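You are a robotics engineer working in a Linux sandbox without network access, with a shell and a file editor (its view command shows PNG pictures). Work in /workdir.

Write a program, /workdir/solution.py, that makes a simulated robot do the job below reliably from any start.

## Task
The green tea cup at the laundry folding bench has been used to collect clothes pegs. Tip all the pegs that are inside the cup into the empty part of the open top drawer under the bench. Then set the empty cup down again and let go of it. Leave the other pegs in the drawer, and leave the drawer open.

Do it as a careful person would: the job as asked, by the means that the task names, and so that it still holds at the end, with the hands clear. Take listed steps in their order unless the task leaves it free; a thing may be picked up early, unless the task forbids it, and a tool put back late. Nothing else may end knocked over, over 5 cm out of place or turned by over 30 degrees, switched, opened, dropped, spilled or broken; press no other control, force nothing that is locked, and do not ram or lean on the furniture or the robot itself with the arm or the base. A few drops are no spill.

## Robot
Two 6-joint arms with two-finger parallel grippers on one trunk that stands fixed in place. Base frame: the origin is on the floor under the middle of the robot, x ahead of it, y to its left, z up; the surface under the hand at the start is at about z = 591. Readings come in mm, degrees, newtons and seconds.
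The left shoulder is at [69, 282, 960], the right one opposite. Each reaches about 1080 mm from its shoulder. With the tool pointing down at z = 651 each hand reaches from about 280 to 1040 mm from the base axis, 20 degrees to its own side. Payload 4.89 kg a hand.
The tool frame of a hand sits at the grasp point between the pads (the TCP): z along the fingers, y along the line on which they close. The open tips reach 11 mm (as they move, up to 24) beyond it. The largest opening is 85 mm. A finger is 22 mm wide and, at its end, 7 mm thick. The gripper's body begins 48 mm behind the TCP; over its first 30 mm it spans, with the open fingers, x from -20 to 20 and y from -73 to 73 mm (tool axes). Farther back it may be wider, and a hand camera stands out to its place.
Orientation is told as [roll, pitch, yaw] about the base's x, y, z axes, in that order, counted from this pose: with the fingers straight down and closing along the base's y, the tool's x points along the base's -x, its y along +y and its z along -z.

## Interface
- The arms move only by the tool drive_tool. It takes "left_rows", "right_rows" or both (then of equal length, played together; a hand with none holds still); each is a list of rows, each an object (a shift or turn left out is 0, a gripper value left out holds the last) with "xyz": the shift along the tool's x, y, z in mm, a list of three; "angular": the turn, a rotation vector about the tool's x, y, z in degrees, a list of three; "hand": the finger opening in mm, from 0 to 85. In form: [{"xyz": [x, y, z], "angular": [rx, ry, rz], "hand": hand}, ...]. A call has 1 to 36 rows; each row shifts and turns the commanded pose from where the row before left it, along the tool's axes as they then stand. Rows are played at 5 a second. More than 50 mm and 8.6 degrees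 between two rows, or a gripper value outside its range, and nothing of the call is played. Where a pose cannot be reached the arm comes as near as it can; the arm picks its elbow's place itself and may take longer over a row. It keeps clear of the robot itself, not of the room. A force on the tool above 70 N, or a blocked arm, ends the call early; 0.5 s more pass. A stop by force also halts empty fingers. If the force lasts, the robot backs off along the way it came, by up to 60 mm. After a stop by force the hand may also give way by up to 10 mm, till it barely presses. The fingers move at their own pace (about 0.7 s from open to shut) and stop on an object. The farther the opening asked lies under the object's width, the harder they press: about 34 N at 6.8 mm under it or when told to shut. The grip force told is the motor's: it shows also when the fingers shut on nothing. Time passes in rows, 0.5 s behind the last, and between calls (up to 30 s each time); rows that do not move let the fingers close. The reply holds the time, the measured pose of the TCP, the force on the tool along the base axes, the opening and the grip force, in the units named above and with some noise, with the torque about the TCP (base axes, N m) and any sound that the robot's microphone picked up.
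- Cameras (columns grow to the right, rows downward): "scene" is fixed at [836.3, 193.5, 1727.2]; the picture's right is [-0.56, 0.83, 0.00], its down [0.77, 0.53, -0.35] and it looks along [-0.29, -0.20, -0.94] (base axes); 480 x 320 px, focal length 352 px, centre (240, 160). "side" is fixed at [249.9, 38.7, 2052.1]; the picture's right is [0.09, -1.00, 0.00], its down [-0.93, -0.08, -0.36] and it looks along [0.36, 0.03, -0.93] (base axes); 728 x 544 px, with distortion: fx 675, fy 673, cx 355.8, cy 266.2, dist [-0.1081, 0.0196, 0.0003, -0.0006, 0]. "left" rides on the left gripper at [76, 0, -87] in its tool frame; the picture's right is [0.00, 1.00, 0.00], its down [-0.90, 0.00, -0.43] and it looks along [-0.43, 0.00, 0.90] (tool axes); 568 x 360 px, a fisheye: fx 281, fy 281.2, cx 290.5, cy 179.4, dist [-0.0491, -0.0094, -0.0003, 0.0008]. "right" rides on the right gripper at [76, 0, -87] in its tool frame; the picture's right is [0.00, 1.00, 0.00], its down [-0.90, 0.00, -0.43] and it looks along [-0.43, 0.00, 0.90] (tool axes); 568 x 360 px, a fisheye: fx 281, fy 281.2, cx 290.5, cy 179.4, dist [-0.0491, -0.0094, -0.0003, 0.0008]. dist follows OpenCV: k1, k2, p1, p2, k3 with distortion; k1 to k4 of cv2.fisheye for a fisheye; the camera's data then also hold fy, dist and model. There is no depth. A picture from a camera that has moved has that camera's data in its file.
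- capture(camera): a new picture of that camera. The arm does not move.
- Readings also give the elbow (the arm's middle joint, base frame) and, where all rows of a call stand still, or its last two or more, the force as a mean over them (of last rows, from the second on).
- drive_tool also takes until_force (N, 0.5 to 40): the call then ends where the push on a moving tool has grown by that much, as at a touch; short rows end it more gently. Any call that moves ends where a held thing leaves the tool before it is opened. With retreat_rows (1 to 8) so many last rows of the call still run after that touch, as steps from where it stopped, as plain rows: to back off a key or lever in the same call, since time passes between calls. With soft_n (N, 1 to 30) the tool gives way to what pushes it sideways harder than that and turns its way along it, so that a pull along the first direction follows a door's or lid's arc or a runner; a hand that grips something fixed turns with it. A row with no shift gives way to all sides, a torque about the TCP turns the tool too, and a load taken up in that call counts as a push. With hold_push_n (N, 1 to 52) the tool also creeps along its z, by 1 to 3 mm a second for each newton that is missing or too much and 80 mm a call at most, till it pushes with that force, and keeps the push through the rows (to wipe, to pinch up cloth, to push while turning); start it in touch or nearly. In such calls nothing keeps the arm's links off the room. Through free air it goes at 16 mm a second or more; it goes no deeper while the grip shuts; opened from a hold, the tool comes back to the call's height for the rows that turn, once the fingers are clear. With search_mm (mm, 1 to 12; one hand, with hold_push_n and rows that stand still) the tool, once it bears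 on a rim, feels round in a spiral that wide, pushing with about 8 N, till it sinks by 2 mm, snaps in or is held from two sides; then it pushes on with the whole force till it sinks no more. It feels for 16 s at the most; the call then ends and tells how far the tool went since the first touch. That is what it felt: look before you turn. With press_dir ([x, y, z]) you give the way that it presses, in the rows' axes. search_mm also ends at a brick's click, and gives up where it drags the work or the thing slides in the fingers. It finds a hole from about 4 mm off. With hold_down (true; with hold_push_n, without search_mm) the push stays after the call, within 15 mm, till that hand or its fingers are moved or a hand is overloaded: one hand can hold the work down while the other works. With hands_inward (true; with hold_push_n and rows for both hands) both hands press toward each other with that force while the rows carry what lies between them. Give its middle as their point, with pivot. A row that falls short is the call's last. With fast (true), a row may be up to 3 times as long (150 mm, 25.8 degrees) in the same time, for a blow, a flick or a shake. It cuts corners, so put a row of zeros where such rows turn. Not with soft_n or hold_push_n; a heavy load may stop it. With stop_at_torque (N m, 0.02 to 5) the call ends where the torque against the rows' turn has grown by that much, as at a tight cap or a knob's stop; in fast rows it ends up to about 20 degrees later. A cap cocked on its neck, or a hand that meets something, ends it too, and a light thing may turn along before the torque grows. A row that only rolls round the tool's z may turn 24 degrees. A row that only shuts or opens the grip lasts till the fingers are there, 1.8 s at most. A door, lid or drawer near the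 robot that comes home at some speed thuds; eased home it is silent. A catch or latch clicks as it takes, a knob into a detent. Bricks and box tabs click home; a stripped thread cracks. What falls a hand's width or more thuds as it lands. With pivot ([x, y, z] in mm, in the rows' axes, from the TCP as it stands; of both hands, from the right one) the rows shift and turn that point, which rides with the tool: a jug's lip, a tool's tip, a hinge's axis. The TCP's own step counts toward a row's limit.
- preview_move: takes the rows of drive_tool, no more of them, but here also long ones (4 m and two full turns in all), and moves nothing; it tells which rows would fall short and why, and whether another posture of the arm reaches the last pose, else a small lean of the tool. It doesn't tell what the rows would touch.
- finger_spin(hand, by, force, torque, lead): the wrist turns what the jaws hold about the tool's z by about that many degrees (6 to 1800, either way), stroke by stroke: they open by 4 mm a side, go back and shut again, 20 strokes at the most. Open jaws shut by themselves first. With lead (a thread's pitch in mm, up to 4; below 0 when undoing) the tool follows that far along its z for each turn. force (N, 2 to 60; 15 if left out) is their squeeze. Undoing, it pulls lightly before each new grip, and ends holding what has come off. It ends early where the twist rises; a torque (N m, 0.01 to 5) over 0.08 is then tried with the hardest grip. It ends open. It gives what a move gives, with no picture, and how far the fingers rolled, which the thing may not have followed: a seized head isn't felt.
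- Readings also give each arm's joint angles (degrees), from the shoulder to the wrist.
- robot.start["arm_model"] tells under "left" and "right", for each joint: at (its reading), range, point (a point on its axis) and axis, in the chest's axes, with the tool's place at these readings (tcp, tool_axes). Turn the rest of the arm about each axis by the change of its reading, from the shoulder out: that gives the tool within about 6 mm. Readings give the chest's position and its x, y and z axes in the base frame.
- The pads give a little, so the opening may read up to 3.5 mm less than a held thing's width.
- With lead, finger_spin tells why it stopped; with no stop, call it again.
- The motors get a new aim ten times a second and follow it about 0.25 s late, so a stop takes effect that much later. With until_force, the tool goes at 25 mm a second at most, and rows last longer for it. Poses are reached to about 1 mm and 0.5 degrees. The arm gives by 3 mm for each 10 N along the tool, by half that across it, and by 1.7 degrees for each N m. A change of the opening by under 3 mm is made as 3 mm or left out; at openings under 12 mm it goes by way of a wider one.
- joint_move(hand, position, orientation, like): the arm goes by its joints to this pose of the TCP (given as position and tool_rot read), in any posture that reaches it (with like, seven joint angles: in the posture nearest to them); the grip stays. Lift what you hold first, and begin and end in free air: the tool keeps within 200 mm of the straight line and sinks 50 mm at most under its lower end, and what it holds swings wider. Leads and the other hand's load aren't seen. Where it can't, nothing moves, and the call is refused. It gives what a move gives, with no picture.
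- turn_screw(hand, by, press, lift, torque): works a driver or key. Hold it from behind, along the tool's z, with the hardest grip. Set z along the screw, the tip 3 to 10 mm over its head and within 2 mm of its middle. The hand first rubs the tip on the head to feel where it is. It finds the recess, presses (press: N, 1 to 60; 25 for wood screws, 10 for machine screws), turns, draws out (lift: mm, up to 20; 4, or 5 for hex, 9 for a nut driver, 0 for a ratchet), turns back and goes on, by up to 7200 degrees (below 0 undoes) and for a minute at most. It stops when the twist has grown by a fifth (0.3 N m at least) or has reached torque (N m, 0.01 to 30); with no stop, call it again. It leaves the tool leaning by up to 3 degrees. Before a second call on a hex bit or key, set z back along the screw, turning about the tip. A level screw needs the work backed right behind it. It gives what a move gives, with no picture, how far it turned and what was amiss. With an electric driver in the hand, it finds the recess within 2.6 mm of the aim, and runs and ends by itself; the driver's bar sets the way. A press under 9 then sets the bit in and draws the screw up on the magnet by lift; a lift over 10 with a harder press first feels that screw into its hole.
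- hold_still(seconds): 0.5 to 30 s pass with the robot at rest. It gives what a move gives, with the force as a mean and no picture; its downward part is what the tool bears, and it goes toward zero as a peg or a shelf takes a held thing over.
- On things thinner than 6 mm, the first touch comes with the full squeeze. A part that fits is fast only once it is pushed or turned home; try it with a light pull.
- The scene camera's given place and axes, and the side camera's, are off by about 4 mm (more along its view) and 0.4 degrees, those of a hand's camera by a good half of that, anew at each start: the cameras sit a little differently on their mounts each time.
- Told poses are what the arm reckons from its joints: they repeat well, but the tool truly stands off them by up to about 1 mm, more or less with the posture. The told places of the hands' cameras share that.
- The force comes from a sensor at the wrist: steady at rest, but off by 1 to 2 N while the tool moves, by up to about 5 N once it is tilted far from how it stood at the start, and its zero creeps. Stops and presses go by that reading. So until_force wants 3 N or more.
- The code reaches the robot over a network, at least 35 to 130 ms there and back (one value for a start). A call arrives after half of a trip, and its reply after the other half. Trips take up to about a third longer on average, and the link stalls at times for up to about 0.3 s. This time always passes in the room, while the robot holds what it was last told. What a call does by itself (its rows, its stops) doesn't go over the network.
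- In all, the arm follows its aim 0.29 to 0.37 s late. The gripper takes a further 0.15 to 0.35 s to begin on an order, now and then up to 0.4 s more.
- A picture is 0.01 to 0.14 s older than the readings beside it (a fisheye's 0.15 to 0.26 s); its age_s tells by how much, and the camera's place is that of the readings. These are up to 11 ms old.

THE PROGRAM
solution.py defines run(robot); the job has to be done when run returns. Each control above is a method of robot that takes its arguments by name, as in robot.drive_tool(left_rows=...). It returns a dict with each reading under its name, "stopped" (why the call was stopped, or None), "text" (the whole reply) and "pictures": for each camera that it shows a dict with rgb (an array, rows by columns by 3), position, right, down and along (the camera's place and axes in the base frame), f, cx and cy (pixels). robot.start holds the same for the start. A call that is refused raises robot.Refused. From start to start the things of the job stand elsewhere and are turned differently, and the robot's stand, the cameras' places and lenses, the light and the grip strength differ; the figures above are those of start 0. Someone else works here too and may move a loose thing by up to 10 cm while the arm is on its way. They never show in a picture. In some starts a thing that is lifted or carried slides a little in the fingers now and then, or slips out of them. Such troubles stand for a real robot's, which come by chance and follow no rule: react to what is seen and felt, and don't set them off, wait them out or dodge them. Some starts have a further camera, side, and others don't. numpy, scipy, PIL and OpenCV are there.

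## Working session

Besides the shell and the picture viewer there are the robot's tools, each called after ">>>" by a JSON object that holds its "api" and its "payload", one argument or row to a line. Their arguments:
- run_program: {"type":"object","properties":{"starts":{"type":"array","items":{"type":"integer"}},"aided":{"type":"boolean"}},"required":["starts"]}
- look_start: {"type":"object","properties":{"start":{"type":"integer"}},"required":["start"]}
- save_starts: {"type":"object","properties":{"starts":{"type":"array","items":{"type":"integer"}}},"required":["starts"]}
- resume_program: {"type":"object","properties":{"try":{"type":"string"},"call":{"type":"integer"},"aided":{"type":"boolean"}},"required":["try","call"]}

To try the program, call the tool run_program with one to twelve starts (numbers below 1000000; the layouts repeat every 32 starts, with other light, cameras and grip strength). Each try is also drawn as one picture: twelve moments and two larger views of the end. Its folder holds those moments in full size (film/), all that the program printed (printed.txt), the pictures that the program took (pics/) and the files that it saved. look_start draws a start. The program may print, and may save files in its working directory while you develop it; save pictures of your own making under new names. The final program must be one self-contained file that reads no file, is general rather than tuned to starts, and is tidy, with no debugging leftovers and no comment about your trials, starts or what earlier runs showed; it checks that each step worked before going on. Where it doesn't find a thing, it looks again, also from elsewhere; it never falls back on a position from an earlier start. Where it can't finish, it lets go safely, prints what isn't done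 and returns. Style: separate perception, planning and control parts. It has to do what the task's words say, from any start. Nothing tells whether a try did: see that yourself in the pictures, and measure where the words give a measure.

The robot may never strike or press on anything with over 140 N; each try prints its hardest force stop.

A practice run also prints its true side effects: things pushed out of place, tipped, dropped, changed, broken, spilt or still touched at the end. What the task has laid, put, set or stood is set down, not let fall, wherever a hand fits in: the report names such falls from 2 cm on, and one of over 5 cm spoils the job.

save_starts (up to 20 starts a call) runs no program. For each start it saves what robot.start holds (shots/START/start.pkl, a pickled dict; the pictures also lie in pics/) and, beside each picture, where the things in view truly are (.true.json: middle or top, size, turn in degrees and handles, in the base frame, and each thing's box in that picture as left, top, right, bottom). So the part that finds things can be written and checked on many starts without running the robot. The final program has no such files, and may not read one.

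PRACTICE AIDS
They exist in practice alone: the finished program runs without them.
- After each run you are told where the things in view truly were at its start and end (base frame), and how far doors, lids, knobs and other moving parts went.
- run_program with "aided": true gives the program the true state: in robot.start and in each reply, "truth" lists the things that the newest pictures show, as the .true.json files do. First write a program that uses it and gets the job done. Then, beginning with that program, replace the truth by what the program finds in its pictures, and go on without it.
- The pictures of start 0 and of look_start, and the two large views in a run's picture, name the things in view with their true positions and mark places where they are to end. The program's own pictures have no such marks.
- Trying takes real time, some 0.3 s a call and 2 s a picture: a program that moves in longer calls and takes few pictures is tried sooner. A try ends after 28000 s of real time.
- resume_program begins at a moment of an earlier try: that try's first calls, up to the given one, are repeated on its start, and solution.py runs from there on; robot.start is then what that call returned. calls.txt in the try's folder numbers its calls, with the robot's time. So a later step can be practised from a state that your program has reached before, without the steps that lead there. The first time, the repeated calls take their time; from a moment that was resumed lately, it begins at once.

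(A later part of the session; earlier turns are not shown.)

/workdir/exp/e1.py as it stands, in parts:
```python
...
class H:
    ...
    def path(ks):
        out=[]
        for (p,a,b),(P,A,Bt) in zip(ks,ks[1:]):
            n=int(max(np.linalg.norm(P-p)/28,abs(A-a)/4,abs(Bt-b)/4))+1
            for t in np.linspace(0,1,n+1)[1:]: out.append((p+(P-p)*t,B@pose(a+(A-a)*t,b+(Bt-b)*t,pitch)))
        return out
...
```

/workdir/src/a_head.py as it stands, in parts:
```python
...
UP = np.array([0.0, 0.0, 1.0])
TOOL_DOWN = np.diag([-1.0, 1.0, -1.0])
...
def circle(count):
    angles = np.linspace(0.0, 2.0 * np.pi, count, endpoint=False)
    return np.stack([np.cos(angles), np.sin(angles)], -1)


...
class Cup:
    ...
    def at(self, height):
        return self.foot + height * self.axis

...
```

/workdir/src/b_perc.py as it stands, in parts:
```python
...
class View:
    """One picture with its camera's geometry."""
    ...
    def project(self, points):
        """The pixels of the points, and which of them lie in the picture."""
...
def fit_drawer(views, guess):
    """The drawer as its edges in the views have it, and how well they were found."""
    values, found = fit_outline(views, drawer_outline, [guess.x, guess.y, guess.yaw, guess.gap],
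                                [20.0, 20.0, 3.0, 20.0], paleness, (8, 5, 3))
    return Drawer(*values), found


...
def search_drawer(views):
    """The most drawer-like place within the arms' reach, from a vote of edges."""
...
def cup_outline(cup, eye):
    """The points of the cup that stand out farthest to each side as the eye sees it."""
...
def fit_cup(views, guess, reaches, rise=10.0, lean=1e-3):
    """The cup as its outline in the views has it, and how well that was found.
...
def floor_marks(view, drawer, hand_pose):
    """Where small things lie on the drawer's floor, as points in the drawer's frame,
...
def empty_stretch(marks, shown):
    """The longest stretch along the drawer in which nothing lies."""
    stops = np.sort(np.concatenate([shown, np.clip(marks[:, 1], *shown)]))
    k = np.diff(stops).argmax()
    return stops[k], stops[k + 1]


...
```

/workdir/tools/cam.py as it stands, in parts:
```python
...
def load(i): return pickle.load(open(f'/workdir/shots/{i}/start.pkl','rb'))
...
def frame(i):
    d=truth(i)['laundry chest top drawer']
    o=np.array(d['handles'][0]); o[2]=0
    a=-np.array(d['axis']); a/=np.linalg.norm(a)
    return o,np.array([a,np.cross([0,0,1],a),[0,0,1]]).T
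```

```bash
cd /workdir && cat exp/e1.py; ls runs/003_start0 runs/003_start0/*/ | head -100; cat tools/cam.py tools/pk.py tools/t11.py tools/t12.py tools/t8.py; cat runs/003_start0/printed.txt | head -80
```

```text
import pickle
def rot_of(r): return Rot.from_euler('xyz',r,degrees=True).as_matrix()@TOOL_DOWN
def pose(head,tilt,pitch):
    return Rot.from_euler('ZYZ',[head,tilt+90+pitch,180],degrees=True).as_matrix()
class H:
    def __init__(s,robot,side): s.r=robot; s.side=side; s.st=robot.start; s.n=0
    def pose(s): return np.array(s.st[s.side+'_position']),rot_of(s.st[s.side+'_tool_rot'])
    def q(s): return np.array(s.st[s.side+'_joint angles'])[Arm.REAL]
    def go(s,poses,mm=30,deg=6,hand=None,**kw):
        p,R=s.pose(); rows=[]
        for P,Q in poses:
            rv=Rot.from_matrix(R.T@Q).as_rotvec(degrees=True); d=P-p
            n=max(1,int(np.ceil(max(np.linalg.norm(d)/mm,np.linalg.norm(rv)/deg))))
            for k in range(n):
                rows.append({'xyz':(R.T@d/n).tolist(),'angular':(rv/n).tolist()}); R=R@Rot.from_rotvec(rv/n,degrees=True).as_matrix()
            p=P
        if hand is not None: rows[0]['hand']=hand
        for k in range(0,len(rows),36):
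            s.st=s.r.drive_tool(**{s.side+'_rows':rows[k:k+36]},**kw); s.log()
            if s.st['stopped']: break
        a,B=s.pose(); print('  err',np.round(a-P,1),round(np.degrees(Rot.from_matrix(B.T@Q).magnitude()),2))
    def grip(s,w):
        s.st=s.r.drive_tool(**{s.side+'_rows':[{'hand':w}]}); s.log()
    def log(s):
        t=s.st; print(t['time'],t['stopped'],'F',t[s.side+'_contact_force'],'T',t[s.side+'_ft_torque'],'open',t[s.side+'_opening'],t[s.side+'_grip_force'],'q',s.q(),list(t['pictures']),[l for l in t['text'].split('\n') if 'sound' in l.lower() or 'hear' in l.lower()])
    def snap(s,name,cams=None):
        out={}
        for c in cams or [s.side]:
            r=s.r.capture(camera=c); out[c]=r
            print('   ',name,c,[(t['name'],t['centre'],t.get('tilt')) for t in r.get('truth',[]) if 'cup' in t['name'] or 'peg' in t['name']][:6])
        pickle.dump(out,open(f'{s.n:02d}_{name}.pkl','wb')); s.n+=1
def run(robot):
    st=robot.start; th={t['name']:t for t in st['truth']}
    d=th['laundry chest top drawer']; o=np.array(d['handles'][0]); o[2]=0
    a=-unit(d['axis']); B=np.array([a,np.cross(UP,a),UP]).T
    cup=np.array(th['tea cup']['centre'])+[0,0,8]
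    arm=Arm(st,'right'); h=H(robot,'right'); pitch=25; gh=-70
    def jmove(p,R):
        q1,ok,_=arm.solve(p,R,1); q0=h.q(); n=int(np.abs(q1-q0).max()/6)+1
        h.go([arm.forward(q0+(q1-q0)*t) for t in np.linspace(0,1,n+1)[1:]],45,8.4)
    jmove(o+B@[175,-120,1000],B@pose(-90,65,pitch)); h.snap('survey')
    print(h.st['text'])
    Rg=B@pose(gh,0,pitch)
    jmove(cup-90*Rg[:,2]+50*UP,Rg); h.snap('pre0')
    h.go([(cup-70*Rg[:,2],Rg)]); h.snap('pre1')
    h.go([(cup,Rg)],15); h.snap('at')
    h.grip(0); h.snap('held',['right','side'])
    h.go([(cup+40*UP,Rg)],10); h.snap('lift')
    ks=[(cup+60*UP,gh,0),(o+B@[175,-130,980],-90,50),(o+B@[175,-100,900],-90,65),(o+B@[175,-80,720],-90,75)]
    def path(ks):
        out=[]
        for (p,a,b),(P,A,Bt) in zip(ks,ks[1:]):
            n=int(max(np.linalg.norm(P-p)/28,abs(A-a)/4,abs(Bt-b)/4))+1
            for t in np.linspace(0,1,n+1)[1:]: out.append((p+(P-p)*t,B@pose(a+(A-a)*t,b+(Bt-b)*t,pitch)))
        return out
    h.go([(cup+60*UP,Rg)]+path(ks)); h.snap('low',['right','side','scene'])
    for t in (90,100,105,110,115,120,125,130):
        h.go([(o+B@[175,-80,700],B@pose(-90,t,pitch))],10,3); h.snap(f't{t}')
    h.snap('poured',['side','scene','left'])
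    h.go([(o+B@[175,-80,760],B@pose(-90,135,pitch))],10,3); h.snap('t135')
    h.go([(o+B@[175,-80,760],B@pose(-90,75,pitch))])
    h.go(path(ks[::-1])[2:]); h.snap('back')
    h.go([(cup+10*UP,Rg)]); h.go([(cup-10*UP,Rg)],3,until_force=4); h.snap('down')
    h.grip(85); h.go([(cup-90*Rg[:,2],Rg)],15); h.snap('rel')
    h.go([(cup-90*Rg[:,2]+80*UP,Rg)])
    jmove(o+B@[175,-120,1000],B@pose(-90,65,pitch)); h.snap('survey')
runs/003_start0:
00_survey.pkl
01_pre0.pkl
02_pre1.pkl
03_at.pkl
04_held.pkl
05_lift.pkl
06_low.pkl
07_t90.pkl
08_t100.pkl
09_t105.pkl
10_t110.pkl
11_t115.pkl
12_t120.pkl
13_t125.pkl
14_t130.pkl
15_poured.pkl
16_t135.pkl
17_back.pkl
18_down.pkl
19_rel.pkl
20_survey.pkl
calls.txt
film
film.png
pics
printed.txt
solution.py

runs/003_start0/film/:
00_0s.png
01_5s.png
02_12s.png
03_22s.png
04_22s.png
05_27s.png
06_33s.png
07_35s.png
08_40s.png
09_45s.png
10_52s.png
11_57s.png

runs/003_start0/pics/:
000_left.json
000_left.png
000_right.json
000_right.png
000_scene.json
000_scene.png
000_side.json
000_side.png
003_right.json
003_right.png
005_right.json
005_right.png
007_right.json
007_right.png
010_right.json
010_right.png
012_right.json
012_right.png
013_side.json
013_side.png
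015_right.json
015_right.png
018_right.json
018_right.png
019_side.json
019_side.png
020_scene.json
020_scene.png
022_right.json
022_right.png
024_right.json
024_right.png
027_right.json
027_right.png
029_right.json
029_right.png
031_right.json
031_right.png
033_right.json
033_right.png
036_right.json
036_right.png
038_right.json
038_right.png
039_side.json
039_side.png
040_scene.json
040_scene.png
041_left.json
041_left.png
043_right.json
043_right.png
048_right.json
048_right.png
051_right.json
051_right.png
import pickle,json,glob,numpy as np,cv2
def load(i): return pickle.load(open(f'/workdir/shots/{i}/start.pkl','rb'))
def truth(i):
    th={}
    for f in glob.glob(f'/workdir/shots/{i}/pics/*.true.json'):
        for t in json.load(open(f))['things']: th[t['name']]=t
    return th
def proj(p,X):
    X=np.asarray(X,float)-np.asarray(p['position'])
    x=X@np.asarray(p['right']);y=X@np.asarray(p['down']);z=X@np.asarray(p['along'])
    m=p.get('model'); fy=p.get('fy',p['f'])
    if m=='fisheye':
        r=np.hypot(x,y)+1e-9; th=np.arctan2(r,z); k=p['dist']; t2=th*th
        d=th*(1+t2*(k[0]+t2*(k[1]+t2*(k[2]+t2*k[3]))))
        u,v=x/r*d,y/r*d
        u=np.where(th>1.35,1e4,u)
    else:
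        u,v=x/z,y/z
        if m:
            k1,k2,p1,p2,k3=p['dist']; r2=u*u+v*v; s=1+r2*(k1+r2*(k2+r2*k3))
            u,v=u*s+2*p1*u*v+p2*(r2+2*u*u),v*s+p1*(r2+2*v*v)+2*p2*u*v
    return np.stack([u*p['f']+p['cx'],v*fy+p['cy']],-1)
def ray(p,uv):
    uv=np.asarray(uv,float).reshape(-1,1,2)
    K=np.array([[p['f'],0,p['cx']],[0,p.get('fy',p['f']),p['cy']],[0,0,1]])
    m=p.get('model')
    if m=='fisheye': n=cv2.fisheye.undistortPoints(uv,K,np.array(p['dist'],float))
    else: n=cv2.undistortPoints(uv,K,np.array(p['dist'],float) if m else None)
    n=n.reshape(-1,2)
    d=n[:,:1]*np.array(p['right'])+n[:,1:]*np.array(p['down'])+np.array(p['along'])
    return d/np.linalg.norm(d,axis=1,keepdims=True)
def frame(i):
    d=truth(i)['laundry chest top drawer']
    o=np.array(d['handles'][0]); o[2]=0
    a=-np.array(d['axis']); a/=np.linalg.norm(a)
    return o,np.array([a,np.cross([0,0,1],a),[0,0,1]]).T
import pickle,sys,numpy as np,cv2,glob
d=sys.argv[1]; nc=int(sys.argv[2]); ims=[]
for a in sys.argv[3:]:
    f=glob.glob(f'{d}/{a}*.pkl')[0]
    for c,r in pickle.load(open(f,'rb')).items():
        im=r['pictures'][c]['rgb'][...,::-1]; im=cv2.resize(im,(568,360)).copy()
        cv2.putText(im,f.split('/')[-1],(5,20),0,0.6,(0,0,255),2); ims.append(im)
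h,w=360,568; nr=(len(ims)+nc-1)//nc
M=np.zeros((h*nr,w*nc,3),np.uint8)
for k,im in enumerate(ims): M[k//nc*h:k//nc*h+h,k%nc*w:k%nc*w+w]=im
cv2.imwrite('v/pk.png',M)
import sys,time; sys.path.insert(0,'tools')
from cam import load,truth,frame
exec(open('src/a_head.py').read()+open('src/b_perc.py').read()+open('src/c_plan.py').read())
np.set_printoptions(precision=0,suppress=True,linewidth=200)
for i in map(int,sys.argv[1:]):
    s=load(i); o,B=frame(i); p=o+28*B[:,0]; d=Drawer(p[0],p[1],np.degrees(np.arctan2(B[1,0],B[0,0])),274.)
    cup=Cup(np.array(truth(i)['tea cup']['centre'])-39*UP,UP)
    V=[View(p) for c,p in s['pictures'].items() if c!='side']; c=search_cup(V,d)
    arm=Arm(s,'right'); P=Planner(arm,Arm(s,'left'),d,cup); t=time.time(); r=P.route(cup,(-272,5)); t=time.time()-t
    if r is None: print(i,'NONE',t); continue
    lk=P.lookouts(); t1=P.transit(arm.home,lk[0],cup); t2=P.transit(arm.solve(*poses_of(lk[0]))[0],moved(r.grip,LOOK_BACK,25),cup)
    print(i,None if c is None else c.foot-cup.foot,'pitch',r.pitch,'gh',r.grip[3]-d.yaw,'ph',r.tip[0][3]-d.yaw,'low',d.from_base(r.tip[4][:3]),'clear',round(r.clearance),arm.solve(*poses_of(r.grip))[0],len(lk),t1 is not None,t2 is not None,round(t,1))
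import sys,time; sys.path.insert(0,'tools')
from cam import load,truth,frame
exec(open('src/a_head.py').read()+open('src/b_perc.py').read()+open('src/c_plan.py').read())
for i in map(int,sys.argv[1:]):
    s=load(i); o,B=frame(i); p=o+28*B[:,0]; d=Drawer(p[0],p[1],np.degrees(np.arctan2(B[1,0],B[0,0])),274.)
    print('start',i,'robot',(B.T@-o).round())
    for x in (600,550,510,450,385):
        line=f'x={x}: '
        for y in (-220,-310,-370,-440):
            cup=Cup(o+B@[x,y,872 if y<-280 else 850],UP); txt='--'
            for a,b in(('right','left'),('left','right')):
                r=Planner(Arm(s,a),Arm(s,b),d,cup).route(cup,(-272,5))
                if r is not None:
                    txt=f"{a[0]} p{r.pitch:.0f} g{r.grip[3]-d.yaw:.0f} t{r.tip[0][3]-d.yaw:.0f} z{r.tip[4][2]:.0f} c{r.clearance:.0f}"; break
            line+=txt.ljust(30)
        print(line,flush=True)
import sys,time; sys.path.insert(0,'tools')
from cam import load,truth,frame
exec(open('src/a_head.py').read()+open('src/b_perc.py').read())
np.set_printoptions(precision=2,suppress=True,linewidth=200)
for i in map(int,sys.argv[2:]):
    s=load(i); o,B=frame(i)
    V=[View(p) for c,p in s['pictures'].items() if c in sys.argv[1]]
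    t=time.time(); d0=search_drawer(V); t1=time.time(); d,f=fit_drawer(V,d0); t2=time.time()
    err=lambda d:np.r_[(B.T@(np.array([d.x,d.y,0])-o))[:2]-[28,0],d.yaw-np.degrees(np.arctan2(B[1,0],B[0,0])),d.gap-274].round(1)
    c=search_cup(V,d); t3=time.time()
    print(i,err(d0),err(d),f,'cup',None if c is None else ((c.at(39)-truth(i)['tea cup']['centre']).round(1),fit_cup(V,c,(3,))[1]),np.diff([t,t1,t2,t3]))
5.2 None F [0.1, -1.0, 0.4] T [0.14, 0.01, 0.01] open 85.1 0.0 q [  20.4   21.2   85.9  107.3   90.2 -114.7] [] []
  err [-0.   0.3 -0.8] 0.33
    survey right [('tea cup', [921.0, -24.0, 911.0], 0), ('clothes peg', [924.0, -34.0, 909.0], 90), ('clothes peg', [924.0, -40.0, 907.0], 90), ('clothes peg jaw', [925.0, -31.0, 910.0], None), ('clothes peg jaw', [925.0, -26.0, 910.0], None), ('clothes peg jaw', [508.0, 18.0, 596.0], None)]
time: 5.2
left_position: [562.0, 316.5, 1125.0]
left_tool_rot: [0.0, 0.0, 0.0]
left_contact_force: [-0.4, 0.6, -0.8]
left_ft_torque: [-0.08, -0.03, 0.0]
left_opening: 85.1
left_grip_force: 0.1
left_joint angles: [-3.5, 0.4, 0.0, 92.2, 92.6, 90.0, -3.5]
left_elbow: [64.0, 413.1, 1385.1]
right_position: [603.6, -75.8, 999.2]
right_tool_rot: [-0.1, 0.3, 135.1]
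right_contact_force: [0.1, -1.0, 0.4]
right_ft_torque: [0.14, 0.01, 0.01]
right_opening: 85.1
right_grip_force: 0.0
right_joint angles: [20.4, 21.2, 0.0, 85.9, 107.3, 90.2, -114.7]
right_elbow: [201.9, -360.1, 1355.9]
right joints allow a turn about the tool's z of: [290.0, -60.0]
chest position: [-0.1, -0.0, 960.1]
chest axes: [[1.0, 0.0, 0.0], [0.0, 1.0, 0.0], [0.0, 0.0, 1.0]]
8.1 None F [-2.4, -2.6, 0.9] T [0.32, 0.0, 0.39] open 85.1 0.2 q [  31.8   56.    58.3  163.4  138.9 -146.6] [] []
  err [-0.1  0.1 -0.4] 0.63
    pre0 right [('tea cup', [921.0, -24.0, 911.0], 0), ('clothes peg', [924.0, -34.0, 909.0], 90), ('clothes peg', [924.0, -40.0, 907.0], 90), ('clothes peg jaw', [925.0, -26.0, 910.0], None), ('clothes peg jaw', [925.0, -31.0, 910.0], None)]
9.7 None F [-2.4, -2.6, 1.0] T [0.34, 0.01, 0.38] open 85.1 0.1 q [  30.7   61.8   56.7  168.9  138.6 -148.3] [] []
  err [-0.6 -0.3  0.7] 0.11
    pre1 right [('tea cup', [921.0, -24.0, 911.0], 0), ('clothes peg', [924.0, -34.0, 909.0], 90), ('clothes peg', [924.0, -40.0, 907.0], 90), ('clothes peg jaw', [925.0, -26.0, 910.0], None), ('clothes peg jaw', [925.0, -31.0, 910.0], None)]
11.6 None F [-2.3, -2.5, 1.0] T [0.35, 0.03, 0.4] open 85.1 0.0 q [  27.    69.3   46.1  168.2  135.6 -151.6] [] []
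  err [ 0.4 -0.7 -0.1] 0.09
    at right [('tea cup', [921.0, -24.0, 911.0], 0), ('clothes peg', [924.0, -34.0, 909.0], 90), ('clothes peg', [924.0, -40.0, 907.0], 90), ('clothes peg jaw', [925.0, -26.0, 910.0], None), ('clothes peg jaw', [925.0, -31.0, 910.0], None)]
14.1 None F [-2.5, -2.3, 1.4] T [0.3, 0.03, 0.37] open 65.5 34.0 q [  27.    69.3   46.1  168.3  135.7 -151.7] [] []
    held right [('tea cup', [920.0, -25.0, 911.0], 0), ('clothes peg', [924.0, -35.0, 908.0], 90), ('clothes peg', [924.0, -40.0, 907.0], 90), ('clothes peg jaw', [925.0, -26.0, 910.0], None), ('clothes peg jaw', [925.0, -31.0, 910.0], None)]
    held side [('tea cup', [920.0, -25.0, 911.0], 0), ('clothes peg', [924.0, -35.0, 908.0], 90), ('clothes peg', [924.0, -40.0, 907.0], 90), ('clothes peg jaw', [925.0, -26.0, 910.0], None), ('clothes peg jaw', [925.0, -31.0, 910.0], None)]
16.0 None F [-2.1, -3.6, -1.2] T [0.36, -0.03, 0.46] open 65.5 34.3 q [  27.1   66.3   46.1  165.2  135.7 -151.6] [] []
  err [ 0.2 -0.2 -0.3] 0.13
    lift right [('tea cup', [920.0, -24.0, 950.0], 0), ('clothes peg', [924.0, -34.0, 948.0], 90), ('clothes peg', [923.0, -40.0, 946.0], 90), ('clothes peg jaw', [925.0, -26.0, 950.0], None), ('clothes peg jaw', [925.0, -31.0, 949.0], None)]
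21.9 None F [0.4, 0.3, -0.8] T [-0.07, 0.0, 0.04] open 65.5 34.0 q [  20.3   42.8   98.9  137.6   81.  -114.9] [] []
  err [ 0.9  2.1 -1.7] 0.14
    low right [('tea cup', [571.0, -41.0, 718.0], 75), ('clothes peg', [570.0, -45.0, 698.0], 168), ('clothes peg', [567.0, -48.0, 699.0], 168), ('clothes peg jaw', [574.0, -42.0, 698.0], None), ('clothes peg jaw', [577.0, -39.0, 698.0], None), ('clothes peg jaw', [508.0, 18.0, 596.0], None)]
    low side [('tea cup', [571.0, -41.0, 718.0], 75), ('clothes peg', [570.0, -45.0, 698.0], 168), ('clothes peg', [567.0, -48.0, 699.0], 168), ('clothes peg jaw', [574.0, -42.0, 698.0], None), ('clothes peg jaw', [577.0, -39.0, 698.0], None), ('clothes peg jaw', [508.0, 18.0, 596.0], None)]
    low scene [('tea cup', [571.0, -41.0, 718.0], 75), ('clothes peg', [570.0, -45.0, 699.0], 168), ('clothes peg', [567.0, -48.0, 699.0], 168), ('clothes peg jaw', [574.0, -42.0, 698.0], None), ('clothes peg jaw', [577.0, -39.0, 698.0], None), ('clothes peg jaw', [508.0, 18.0, 596.0], None)]
24.4 None F [1.6, 0.1, -0.3] T [-0.09, 0.1, 0.11] open 65.5 33.7 q [  15.2   46.6   95.7  129.4   68.2 -122.4] [] []
  err [ 0.3  0.  -0.1] 0.27
    t90 right [('tea cup', [571.0, -43.0, 702.0], 90), ('clothes peg', [567.0, -44.0, 682.0], 174), ('clothes peg', [564.0, -47.0, 683.0], 174), ('clothes peg jaw', [570.0, -41.0, 682.0], None), ('clothes peg jaw', [573.0, -37.0, 682.0], None), ('clothes peg jaw', [508.0, 18.0, 596.0], None)]
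26.1 None F [2.3, -0.4, -0.3] T [-0.04, 0.1, 0.17] open 65.5 33.5 q [  12.6   48.7   92.7  121.1   61.2 -127.7] [] []
  err [-0.5 -0.2  0. ] 0.2
    t100 right [('tea cup', [570.0, -44.0, 703.0], 100), ('clothes peg', [564.0, -42.0, 684.0], 166), ('clothes peg', [561.0, -46.0, 684.0], 166), ('clothes peg jaw', [568.0, -40.0, 684.0], None), ('clothes peg jaw', [570.0, -36.0, 684.0], None), ('clothes peg jaw', [508.0, 18.0, 596.0], None)]
27.4 None F [2.4, -0.8, -0.4] T [-0.01, 0.1, 0.2] open 65.5 34.1 q [  11.4   50.1   90.8  116.2   57.7 -131. ] [] []
  err [-0.  -0.1  0.4] 0.2
    t105 right [('tea cup', [571.0, -44.0, 704.0], 105), ('clothes peg', [565.0, -42.0, 685.0], 161), ('clothes peg', [562.0, -45.0, 685.0], 161), ('clothes peg jaw', [569.0, -39.0, 685.0], None), ('clothes peg jaw', [571.0, -36.0, 685.0], None), ('clothes peg jaw', [508.0, 18.0, 596.0], None)]
28.7 None F [3.0, -1.2, 0.0] T [-0.01, 0.1, 0.25] open 65.5 33.6 q [  10.1   51.9   88.4  110.3   54.3 -134.8] [] []
  err [ 0.5 -0.6  0.1] 0.32
    t110 right [('tea cup', [572.0, -45.0, 704.0], 110), ('clothes peg', [586.0, -63.0, 672.0], 157), ('clothes peg', [582.0, -67.0, 672.0], 157), ('clothes peg jaw', [592.0, -57.0, 671.0], None), ('clothes peg jaw', [589.0, -61.0, 671.0], None), ('clothes peg jaw', [508.0, 18.0, 596.0], None)]
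30.1 None F [3.5, -1.4, 0.1] T [0.0, 0.11, 0.27] open 65.5 33.6 q [   9.3   53.4   86.7  105.6   51.5 -137.8] [] []
  err [-0.8  0.5 -0.4] 0.31
    t115 right [('tea cup', [571.0, -44.0, 704.0], 115), ('clothes peg', [653.0, -84.0, 596.0], 0), ('clothes peg', [653.0, -90.0, 596.0], 0), ('clothes peg jaw', [653.0, -75.0, 596.0], None), ('clothes peg jaw', [652.0, -81.0, 596.0], None), ('clothes peg jaw', [508.0, 18.0, 596.0], None)]
31.4 None F [3.7, -1.9, 0.5] T [-0.01, 0.06, 0.26] open 65.5 33.5 q [   8.3   55.5   83.8   98.8   48.8 -142.2] [] []
  err [-0.  -0.8 -0.2] 0.32
    t120 right [('tea cup', [573.0, -45.0, 705.0], 120), ('clothes peg', [653.0, -84.0, 596.0], 0), ('clothes peg', [653.0, -90.0, 596.0], 0), ('clothes peg jaw', [653.0, -75.0, 596.0], None), ('clothes peg jaw', [652.0, -81.0, 596.0], None), ('clothes peg jaw', [508.0, 18.0, 596.0], None)]
32.8 None F [3.4, -1.2, -0.1] T [-0.04, 0.01, 0.31] open 65.5 34.8 q [   7.7   57.7   80.8   92.    46.5 -147. ] [] []
  err [-0.   0.2  0.1] 0.25
    t125 right [('tea cup', [573.0, -45.0, 705.0], 125), ('clothes peg', [653.0, -84.0, 596.0], 0), ('clothes peg', [653.0, -90.0, 596.0], 0), ('clothes peg jaw', [653.0, -75.0, 596.0], None), ('clothes peg jaw', [652.0, -81.0, 596.0], None), ('clothes peg jaw', [508.0, 18.0, 596.0], None)]
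34.1 None F [4.3, -1.6, 0.6] T [-0.1, -0.06, 0.37] open 65.5 33.8 q [   7.    60.1   77.6   84.7   44.5 -151.8] [] []
  err [ 0.4 -0.1  0.2] 0.18
    t130 right [('tea cup', [574.0, -45.0, 706.0], 130), ('clothes peg', [653.0, -84.0, 596.0], 0), ('clothes peg', [653.0, -90.0, 596.0], 0), ('clothes peg jaw', [653.0, -75.0, 596.0], None), ('clothes peg jaw', [652.0, -81.0, 596.0], None), ('clothes peg jaw', [508.0, 18.0, 596.0], None)]
    poured side [('tea cup', [574.0, -45.0, 706.0], 130), ('clothes peg', [653.0, -84.0, 596.0], 0), ('clothes peg', [653.0, -90.0, 596.0], 0), ('clothes peg jaw', [653.0, -75.0, 596.0], None), ('clothes peg jaw', [652.0, -81.0, 596.0], None), ('clothes peg jaw', [508.0, 18.0, 596.0], None)]
    poured scene [('tea cup', [574.0, -45.0, 706.0], 130), ('clothes peg', [653.0, -84.0, 596.0], 0), ('clothes peg', [653.0, -90.0, 596.0], 0), ('clothes peg jaw', [653.0, -75.0, 596.0], None), ('clothes peg jaw', [652.0, -81.0, 596.0], None), ('clothes peg jaw', [508.0, 18.0, 596.0], None)]
    poured left [('tea cup', [574.0, -45.0, 706.0], 130), ('clothes peg', [653.0, -84.0, 596.0], 0), ('clothes peg', [653.0, -90.0, 596.0], 0), ('clothes peg jaw', [653.0, -75.0, 596.0], None), ('clothes peg jaw', [652.0, -81.0, 596.0], None), ('clothes peg jaw', [508.0, 18.0, 596.0], None)]
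36.7 None F [4.7, -2.1, 1.0] T [-0.13, -0.11, 0.4] open 65.5 34.0 q [   6.5   56.7   75.6   72.6   42.8 -156.4] [] []
  err [-0.1  0.2  0.3] 0.33
    t135 right [('tea cup', [574.0, -45.0, 766.0], 135), ('clothes peg jaw', [653.0, -75.0, 596.0], None), ('clothes peg jaw', [508.0, 18.0, 596.0], None), ('clothes peg', [500.0, 24.0, 596.0], 0), ('clothes peg jaw', [561.0, 71.0, 596.0], None), ('clothes peg jaw', [456.0, -37.0, 596.0], None)]
39.8 None F [0.7, -0.1, -1.2] T [-0.02, 0.07, 0.03] open 65.5 33.8 q [  20.2   38.3   98.8  133.    80.8 -115.2] [] []
  err [0.1 0.7 0.6] 0.1
45.1 None F [-1.8, -2.9, -0.4] T [0.34, 0.05, 0.36] open 65.5 33.5 q [  27.    64.8   46.   163.6  135.7 -151.7] [] []
  err [-0.5 -0.7 -0.1] 0.18
    back right [('tea cup', [920.0, -25.0, 970.0], 0)]
46.5 None F [-2.3, -1.8, -0.4] T [0.3, 0.03, 0.28] open 65.5 33.9 q [  27.1   68.6   46.3  168.   135.6 -151.5] [] []
  err [-0.2  0.5 -0.2] 0.39
```

View /workdir/start0/pics/000_side.png

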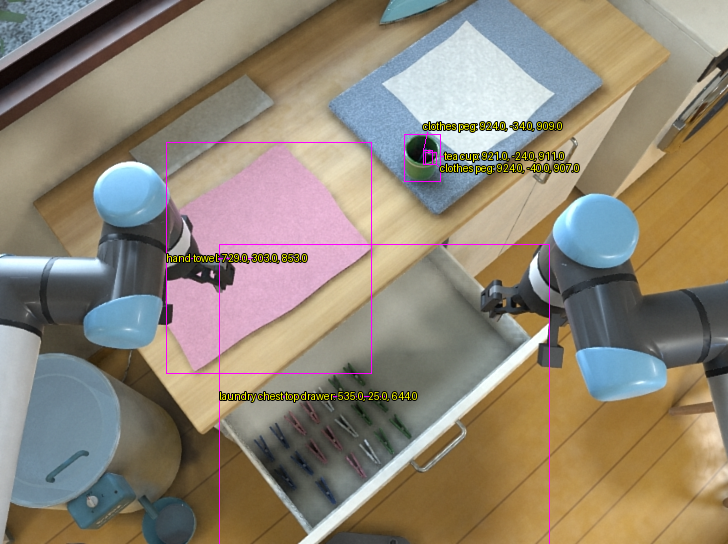

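```bash
cd /workdir && python3 tools/pk.py runs/003_start0 3 00 01 02 03 05 07 17 19 20 && tail -30 runs/003_start0/printed.txt
```

```text
  err [-0.   0.2  0.1] 0.25
    t125 right [('tea cup', [573.0, -45.0, 705.0], 125), ('clothes peg', [653.0, -84.0, 596.0], 0), ('clothes peg', [653.0, -90.0, 596.0], 0), ('clothes peg jaw', [653.0, -75.0, 596.0], None), ('clothes peg jaw', [652.0, -81.0, 596.0], None), ('clothes peg jaw', [508.0, 18.0, 596.0], None)]
34.1 None F [4.3, -1.6, 0.6] T [-0.1, -0.06, 0.37] open 65.5 33.8 q [   7.    60.1   77.6   84.7   44.5 -151.8] [] []
  err [ 0.4 -0.1  0.2] 0.18
    t130 right [('tea cup', [574.0, -45.0, 706.0], 130), ('clothes peg', [653.0, -84.0, 596.0], 0), ('clothes peg', [653.0, -90.0, 596.0], 0), ('clothes peg jaw', [653.0, -75.0, 596.0], None), ('clothes peg jaw', [652.0, -81.0, 596.0], None), ('clothes peg jaw', [508.0, 18.0, 596.0], None)]
    poured side [('tea cup', [574.0, -45.0, 706.0], 130), ('clothes peg', [653.0, -84.0, 596.0], 0), ('clothes peg', [653.0, -90.0, 596.0], 0), ('clothes peg jaw', [653.0, -75.0, 596.0], None), ('clothes peg jaw', [652.0, -81.0, 596.0], None), ('clothes peg jaw', [508.0, 18.0, 596.0], None)]
    poured scene [('tea cup', [574.0, -45.0, 706.0], 130), ('clothes peg', [653.0, -84.0, 596.0], 0), ('clothes peg', [653.0, -90.0, 596.0], 0), ('clothes peg jaw', [653.0, -75.0, 596.0], None), ('clothes peg jaw', [652.0, -81.0, 596.0], None), ('clothes peg jaw', [508.0, 18.0, 596.0], None)]
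    poured left [('tea cup', [574.0, -45.0, 706.0], 130), ('clothes peg', [653.0, -84.0, 596.0], 0), ('clothes peg', [653.0, -90.0, 596.0], 0), ('clothes peg jaw', [653.0, -75.0, 596.0], None), ('clothes peg jaw', [652.0, -81.0, 596.0], None), ('clothes peg jaw', [508.0, 18.0, 596.0], None)]
36.7 None F [4.7, -2.1, 1.0] T [-0.13, -0.11, 0.4] open 65.5 34.0 q [   6.5   56.7   75.6   72.6   42.8 -156.4] [] []
  err [-0.1  0.2  0.3] 0.33
    t135 right [('tea cup', [574.0, -45.0, 766.0], 135), ('clothes peg jaw', [653.0, -75.0, 596.0], None), ('clothes peg jaw', [508.0, 18.0, 596.0], None), ('clothes peg', [500.0, 24.0, 596.0], 0), ('clothes peg jaw', [561.0, 71.0, 596.0], None), ('clothes peg jaw', [456.0, -37.0, 596.0], None)]
39.8 None F [0.7, -0.1, -1.2] T [-0.02, 0.07, 0.03] open 65.5 33.8 q [  20.2   38.3   98.8  133.    80.8 -115.2] [] []
  err [0.1 0.7 0.6] 0.1
45.1 None F [-1.8, -2.9, -0.4] T [0.34, 0.05, 0.36] open 65.5 33.5 q [  27.    64.8   46.   163.6  135.7 -151.7] [] []
  err [-0.5 -0.7 -0.1] 0.18
    back right [('tea cup', [920.0, -25.0, 970.0], 0)]
46.5 None F [-2.3, -1.8, -0.4] T [0.3, 0.03, 0.28] open 65.5 33.9 q [  27.1   68.6   46.3  168.   135.6 -151.5] [] []
  err [-0.2  0.5 -0.2] 0.39
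48.4 stopped in row 6 (right hand): the force on the tool changed by as much as was asked; the commanded pose now lies on the row's line, as far along as the tool got F [-1.5, -2.0, 2.1] T [0.3, 0.1, 0.32] open 65.5 33.9 q [  27.1   69.3   46.   168.   135.6 -151.6] [] []
  err [ 0.2  0.1 10.2] 0.2
    down right [('tea cup', [920.0, -24.0, 911.0], 0), ('clothes peg jaw', [653.0, -75.0, 596.0], None)]
49.9 None F [-2.4, -2.0, 1.2] T [0.31, 0.05, 0.32] open 85.1 0.1 q [  27.1   69.3   46.   168.   135.6 -151.6] [] []
51.9 None F [-2.2, -3.1, 0.5] T [0.35, -0.03, 0.4] open 85.1 0.0 q [  31.8   59.9   59.1  168.6  139.3 -147.3] [] []
  err [ 0.2 -0.9 -0.5] 0.13
    rel right [('tea cup', [920.0, -24.0, 911.0], 0), ('clothes peg jaw', [653.0, -75.0, 596.0], None)]
53.5 None F [-2.7, -3.2, 0.6] T [0.36, -0.02, 0.46] open 85.1 0.0 q [  31.9   54.5   57.1  161.5  139.4 -147.1] [] []
  err [-0.3 -0.1 -0. ] 0.33
56.3 None F [-0.2, 0.6, 0.0] T [-0.07, 0.02, -0.02] open 85.1 0.2 q [  20.3   21.1   85.8  107.1   89.9 -114.8] [] []
  err [-0.8  0.1  0.7] 0.23
    survey right [('tea cup', [920.0, -24.0, 911.0], 0), ('clothes peg', [653.0, -84.0, 596.0], 0), ('clothes peg', [653.0, -90.0, 596.0], 0), ('clothes peg jaw', [652.0, -81.0, 596.0], None), ('clothes peg jaw', [653.0, -75.0, 596.0], None), ('clothes peg jaw', [508.0, 18.0, 596.0], None)]
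```

View /workdir/v/pk.png

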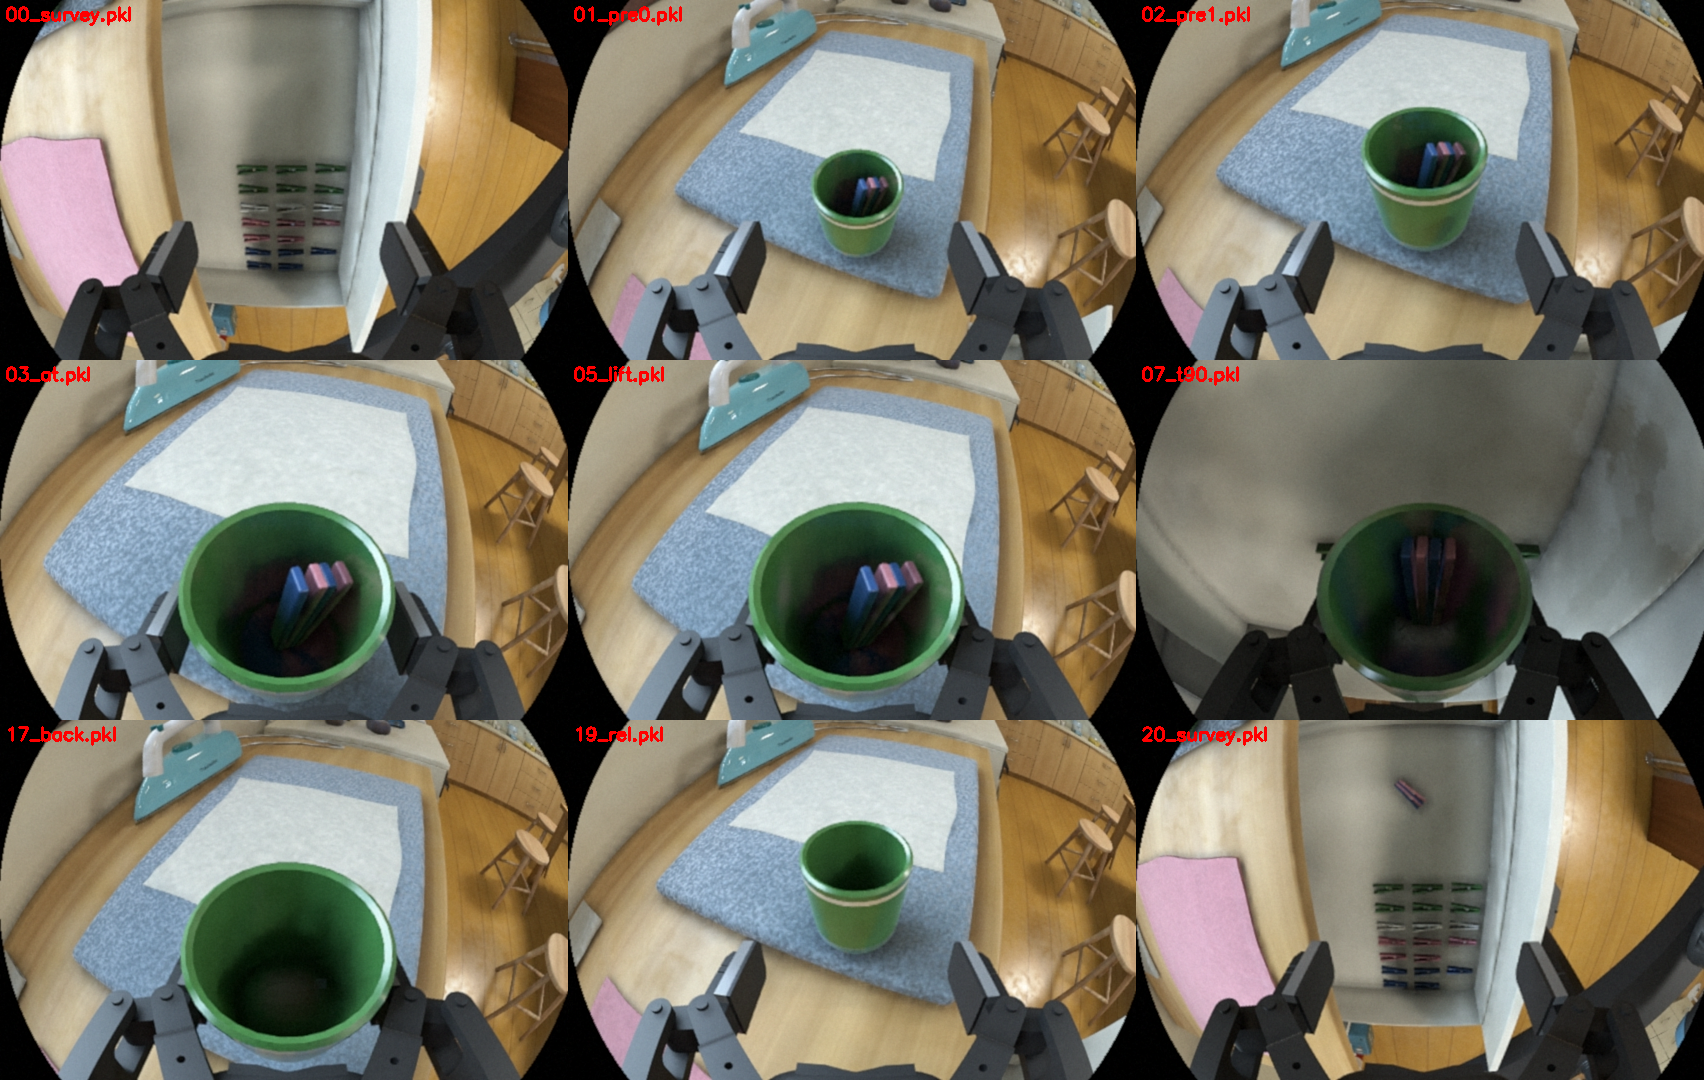

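```bash
cd /workdir && cat > tools/t14.py <<'EOF'
import sys,time,pickle,glob; sys.path.insert(0,'tools')
from cam import load,truth,frame
exec(open('src/a_head.py').read()+open('src/b_perc.py').read()+open('src/c_plan.py').read())
np.set_printoptions(precision=2,suppress=True,linewidth=200)
def get(n,c='right'):
    r=pickle.load(open(glob.glob(f'runs/003_start0/{n}*.pkl')[0],'rb'))[c]
    return View(r['pictures'][c]),{t['name']:t for t in r['truth']}
def draw(view,cup,z=2):
    im=cv2.resize(view.rgb.astype(np.uint8)[...,::-1],None,fx=z,fy=z,interpolation=cv2.INTER_CUBIC).copy()
    p,_=view.project(cup_outline(cup,view.eye)[0])
    for q in p: cv2.circle(im,tuple(int(v) for v in np.round((q+0.5)*z-0.5)),1,(0,0,255),-1)
    return im
ims=[]
print(get('01')[1]['tea cup'])
for names in (['01'],['02'],['01','02'],['03'],['01','02','03'],['19'],['05'],['07'],['17']):
    vs=[get(n) for n in names]; t=vs[-1][1]['tea cup']; V=[v for v,_ in vs]
    ax=UP
    if names==['07']: ax=np.array([.7071,-.7071,0])
    true=Cup(np.array(t['centre'])-39*ax,ax)
    g=Cup(true.foot+[3,-3,2],ax)
    held=names[0] in('05','07','17')
    c,f=fit_cup(V,g,(25,12,6,3,3),lean=10. if held else 1e-3)
    print(names,c.at(39)-true.at(39),c.at(78)-true.at(78),c.axis,f)
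    ims.append(draw(V[-1],c)[180:720,300:900])
cv2.imwrite('v/a.png',np.vstack([np.hstack(ims[k:k+3]) for k in (0,3,6)]))
o,B=frame(0)
s=load(0); V=[View(p) for c,p in s['pictures'].items() if c!='side']
d,f=fit_drawer(V,search_drawer(V))
err=lambda d:np.r_[(B.T@(np.array([d.x,d.y,0])-o))[:2]-[28,0],d.yaw-np.degrees(np.arctan2(B[1,0],B[0,0])),d.gap-274].round(1)
print(err(d),f)
v,_=get('00'); d2,f=fit_drawer([v],d); print(err(d2),f); d2,f=fit_drawer([v],d2); print(err(d2),f)
d3,f=fit_drawer(V+[v],d); print(err(d3),f)
pose=(np.array([603.6,-75.8,999.2]),Rotation.from_euler('xyz',[-.1,.3,135.1],degrees=True).as_matrix()@TOOL_DOWN)
for n in('00','20'):
    m,sh=floor_marks(get(n)[0],d2,pose); print(sh,empty_stretch(m,sh),len(m))
EOF
OMP_NUM_THREADS=1 python3 tools/t14.py
```

```text
{'name': 'tea cup', 'centre': [921.0, -24.0, 911.0], 'size': [68.0, 65.0, 78.0], 'yaw': 62.0, 'tilt': 0, 'foot_top_z': [872.0, 950.0]}
['01'] [ 51.28 -20.47 -49.84] [ 51.28 -20.47 -49.84] [-0.  0.  1.] [0.53]
['02'] [-3.61  0.94  3.07] [-3.61  0.94  3.07] [0. 0. 1.] [0.7]
['01', '02'] [ 0.1  -0.23  0.59] [ 0.1  -0.23  0.59] [ 0. -0.  1.] [0.67 0.67]
['03'] [ 2.64  2.12 -2.74] [ 2.64  2.12 -2.74] [-0.  0.  1.] [0.82]
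['01', '02', '03'] [ 3.25  1.39 -2.96] [ 3.25  1.39 -2.96] [-0.  0.  1.] [0.62 0.62 0.62]
['19'] [1.74 0.07 0.6 ] [1.74 0.07 0.6 ] [ 0. -0.  1.] [0.65]
['05'] [ 6.16 -1.48 -3.92] [ 1.33  3.07 -4.49] [-0.12  0.12  0.99] [0.72]
['07'] [-0.69  0.54  1.66] [-1.01  0.28 -0.1 ] [ 0.7  -0.71 -0.05] [0.87]
['17'] [ 4.8   2.81 -3.89] [ 4.17  0.27 -3.97] [-0.02 -0.07  1.  ] [0.77]
[ 0.3  7.1 -0.3  2.3] [0.74 0.36 0.36]
[ 2.4 -7.8 -0.2  1.1] [0.49]
[ 2.3 -7.8 -0.2  1.1] [0.49]
[ 1.5  6.1 -0.2  1.6] [0.8  0.45 0.36 0.25]
(np.float64(-272.0), np.float64(270.0)) (np.float64(-272.0), np.float64(12.0)) 2782
(np.float64(-272.0), np.float64(270.0)) (np.float64(-126.0), np.float64(16.0)) 2976
```

View /workdir/v/a.png

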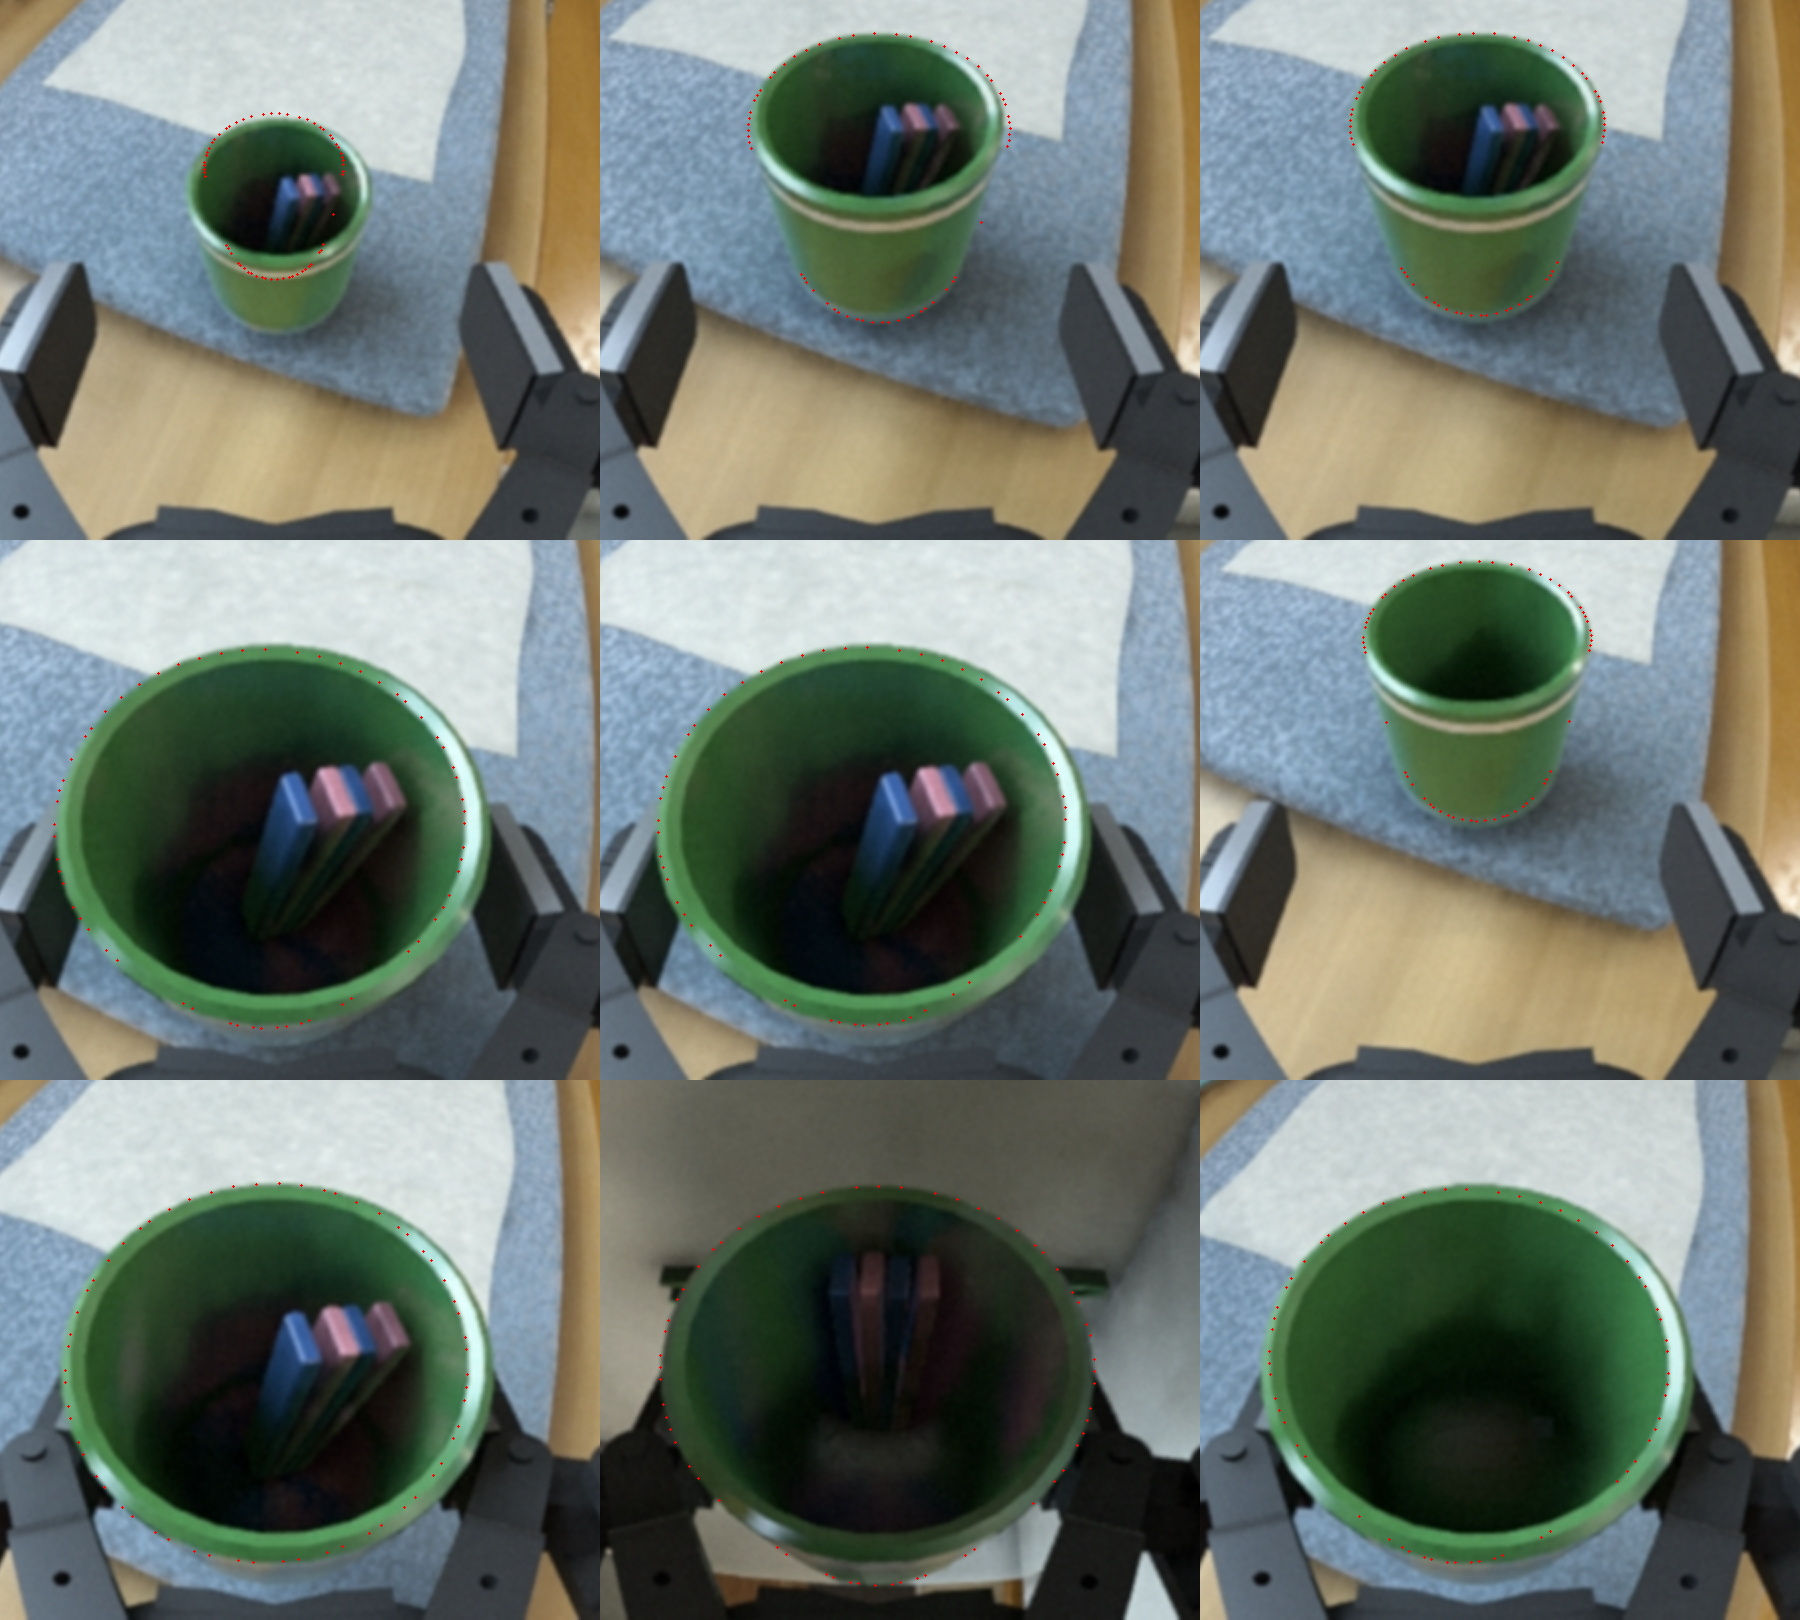

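```bash
cd /workdir && python3 - <<'EOF'
import pickle,glob,cv2,numpy as np
ims=[]
for n,box in(('02',(200,90,380,270)),('19',(205,85,385,265))):
    r=pickle.load(open(glob.glob(f'runs/003_start0/{n}*.pkl')[0],'rb'))['right']['pictures']['right']['rgb']
    x0,y0,x1,y1=box
    c=r[y0:y1,x0:x1].astype(np.float32)
    b=cv2.GaussianBlur(c,(0,0),0.7)
    g=(b[...,1]-np.maximum(b[...,0],b[...,2]))/(b[...,1]+20)
    g2=(b[...,1]-0.5*(b[...,0]+b[...,2]))/(b[...,1]+20)
    f=lambda g:np.dstack([np.clip(g*600+100,0,255)]*3)
    ims.append(np.hstack([cv2.resize(a.astype(np.uint8),None,fx=3,fy=3,interpolation=cv2.INTER_CUBIC) for a in (c[...,::-1],f(g),f(g2))]))
cv2.imwrite('v/a.png',np.vstack(ims))
EOF
```

```text
(no output)
```

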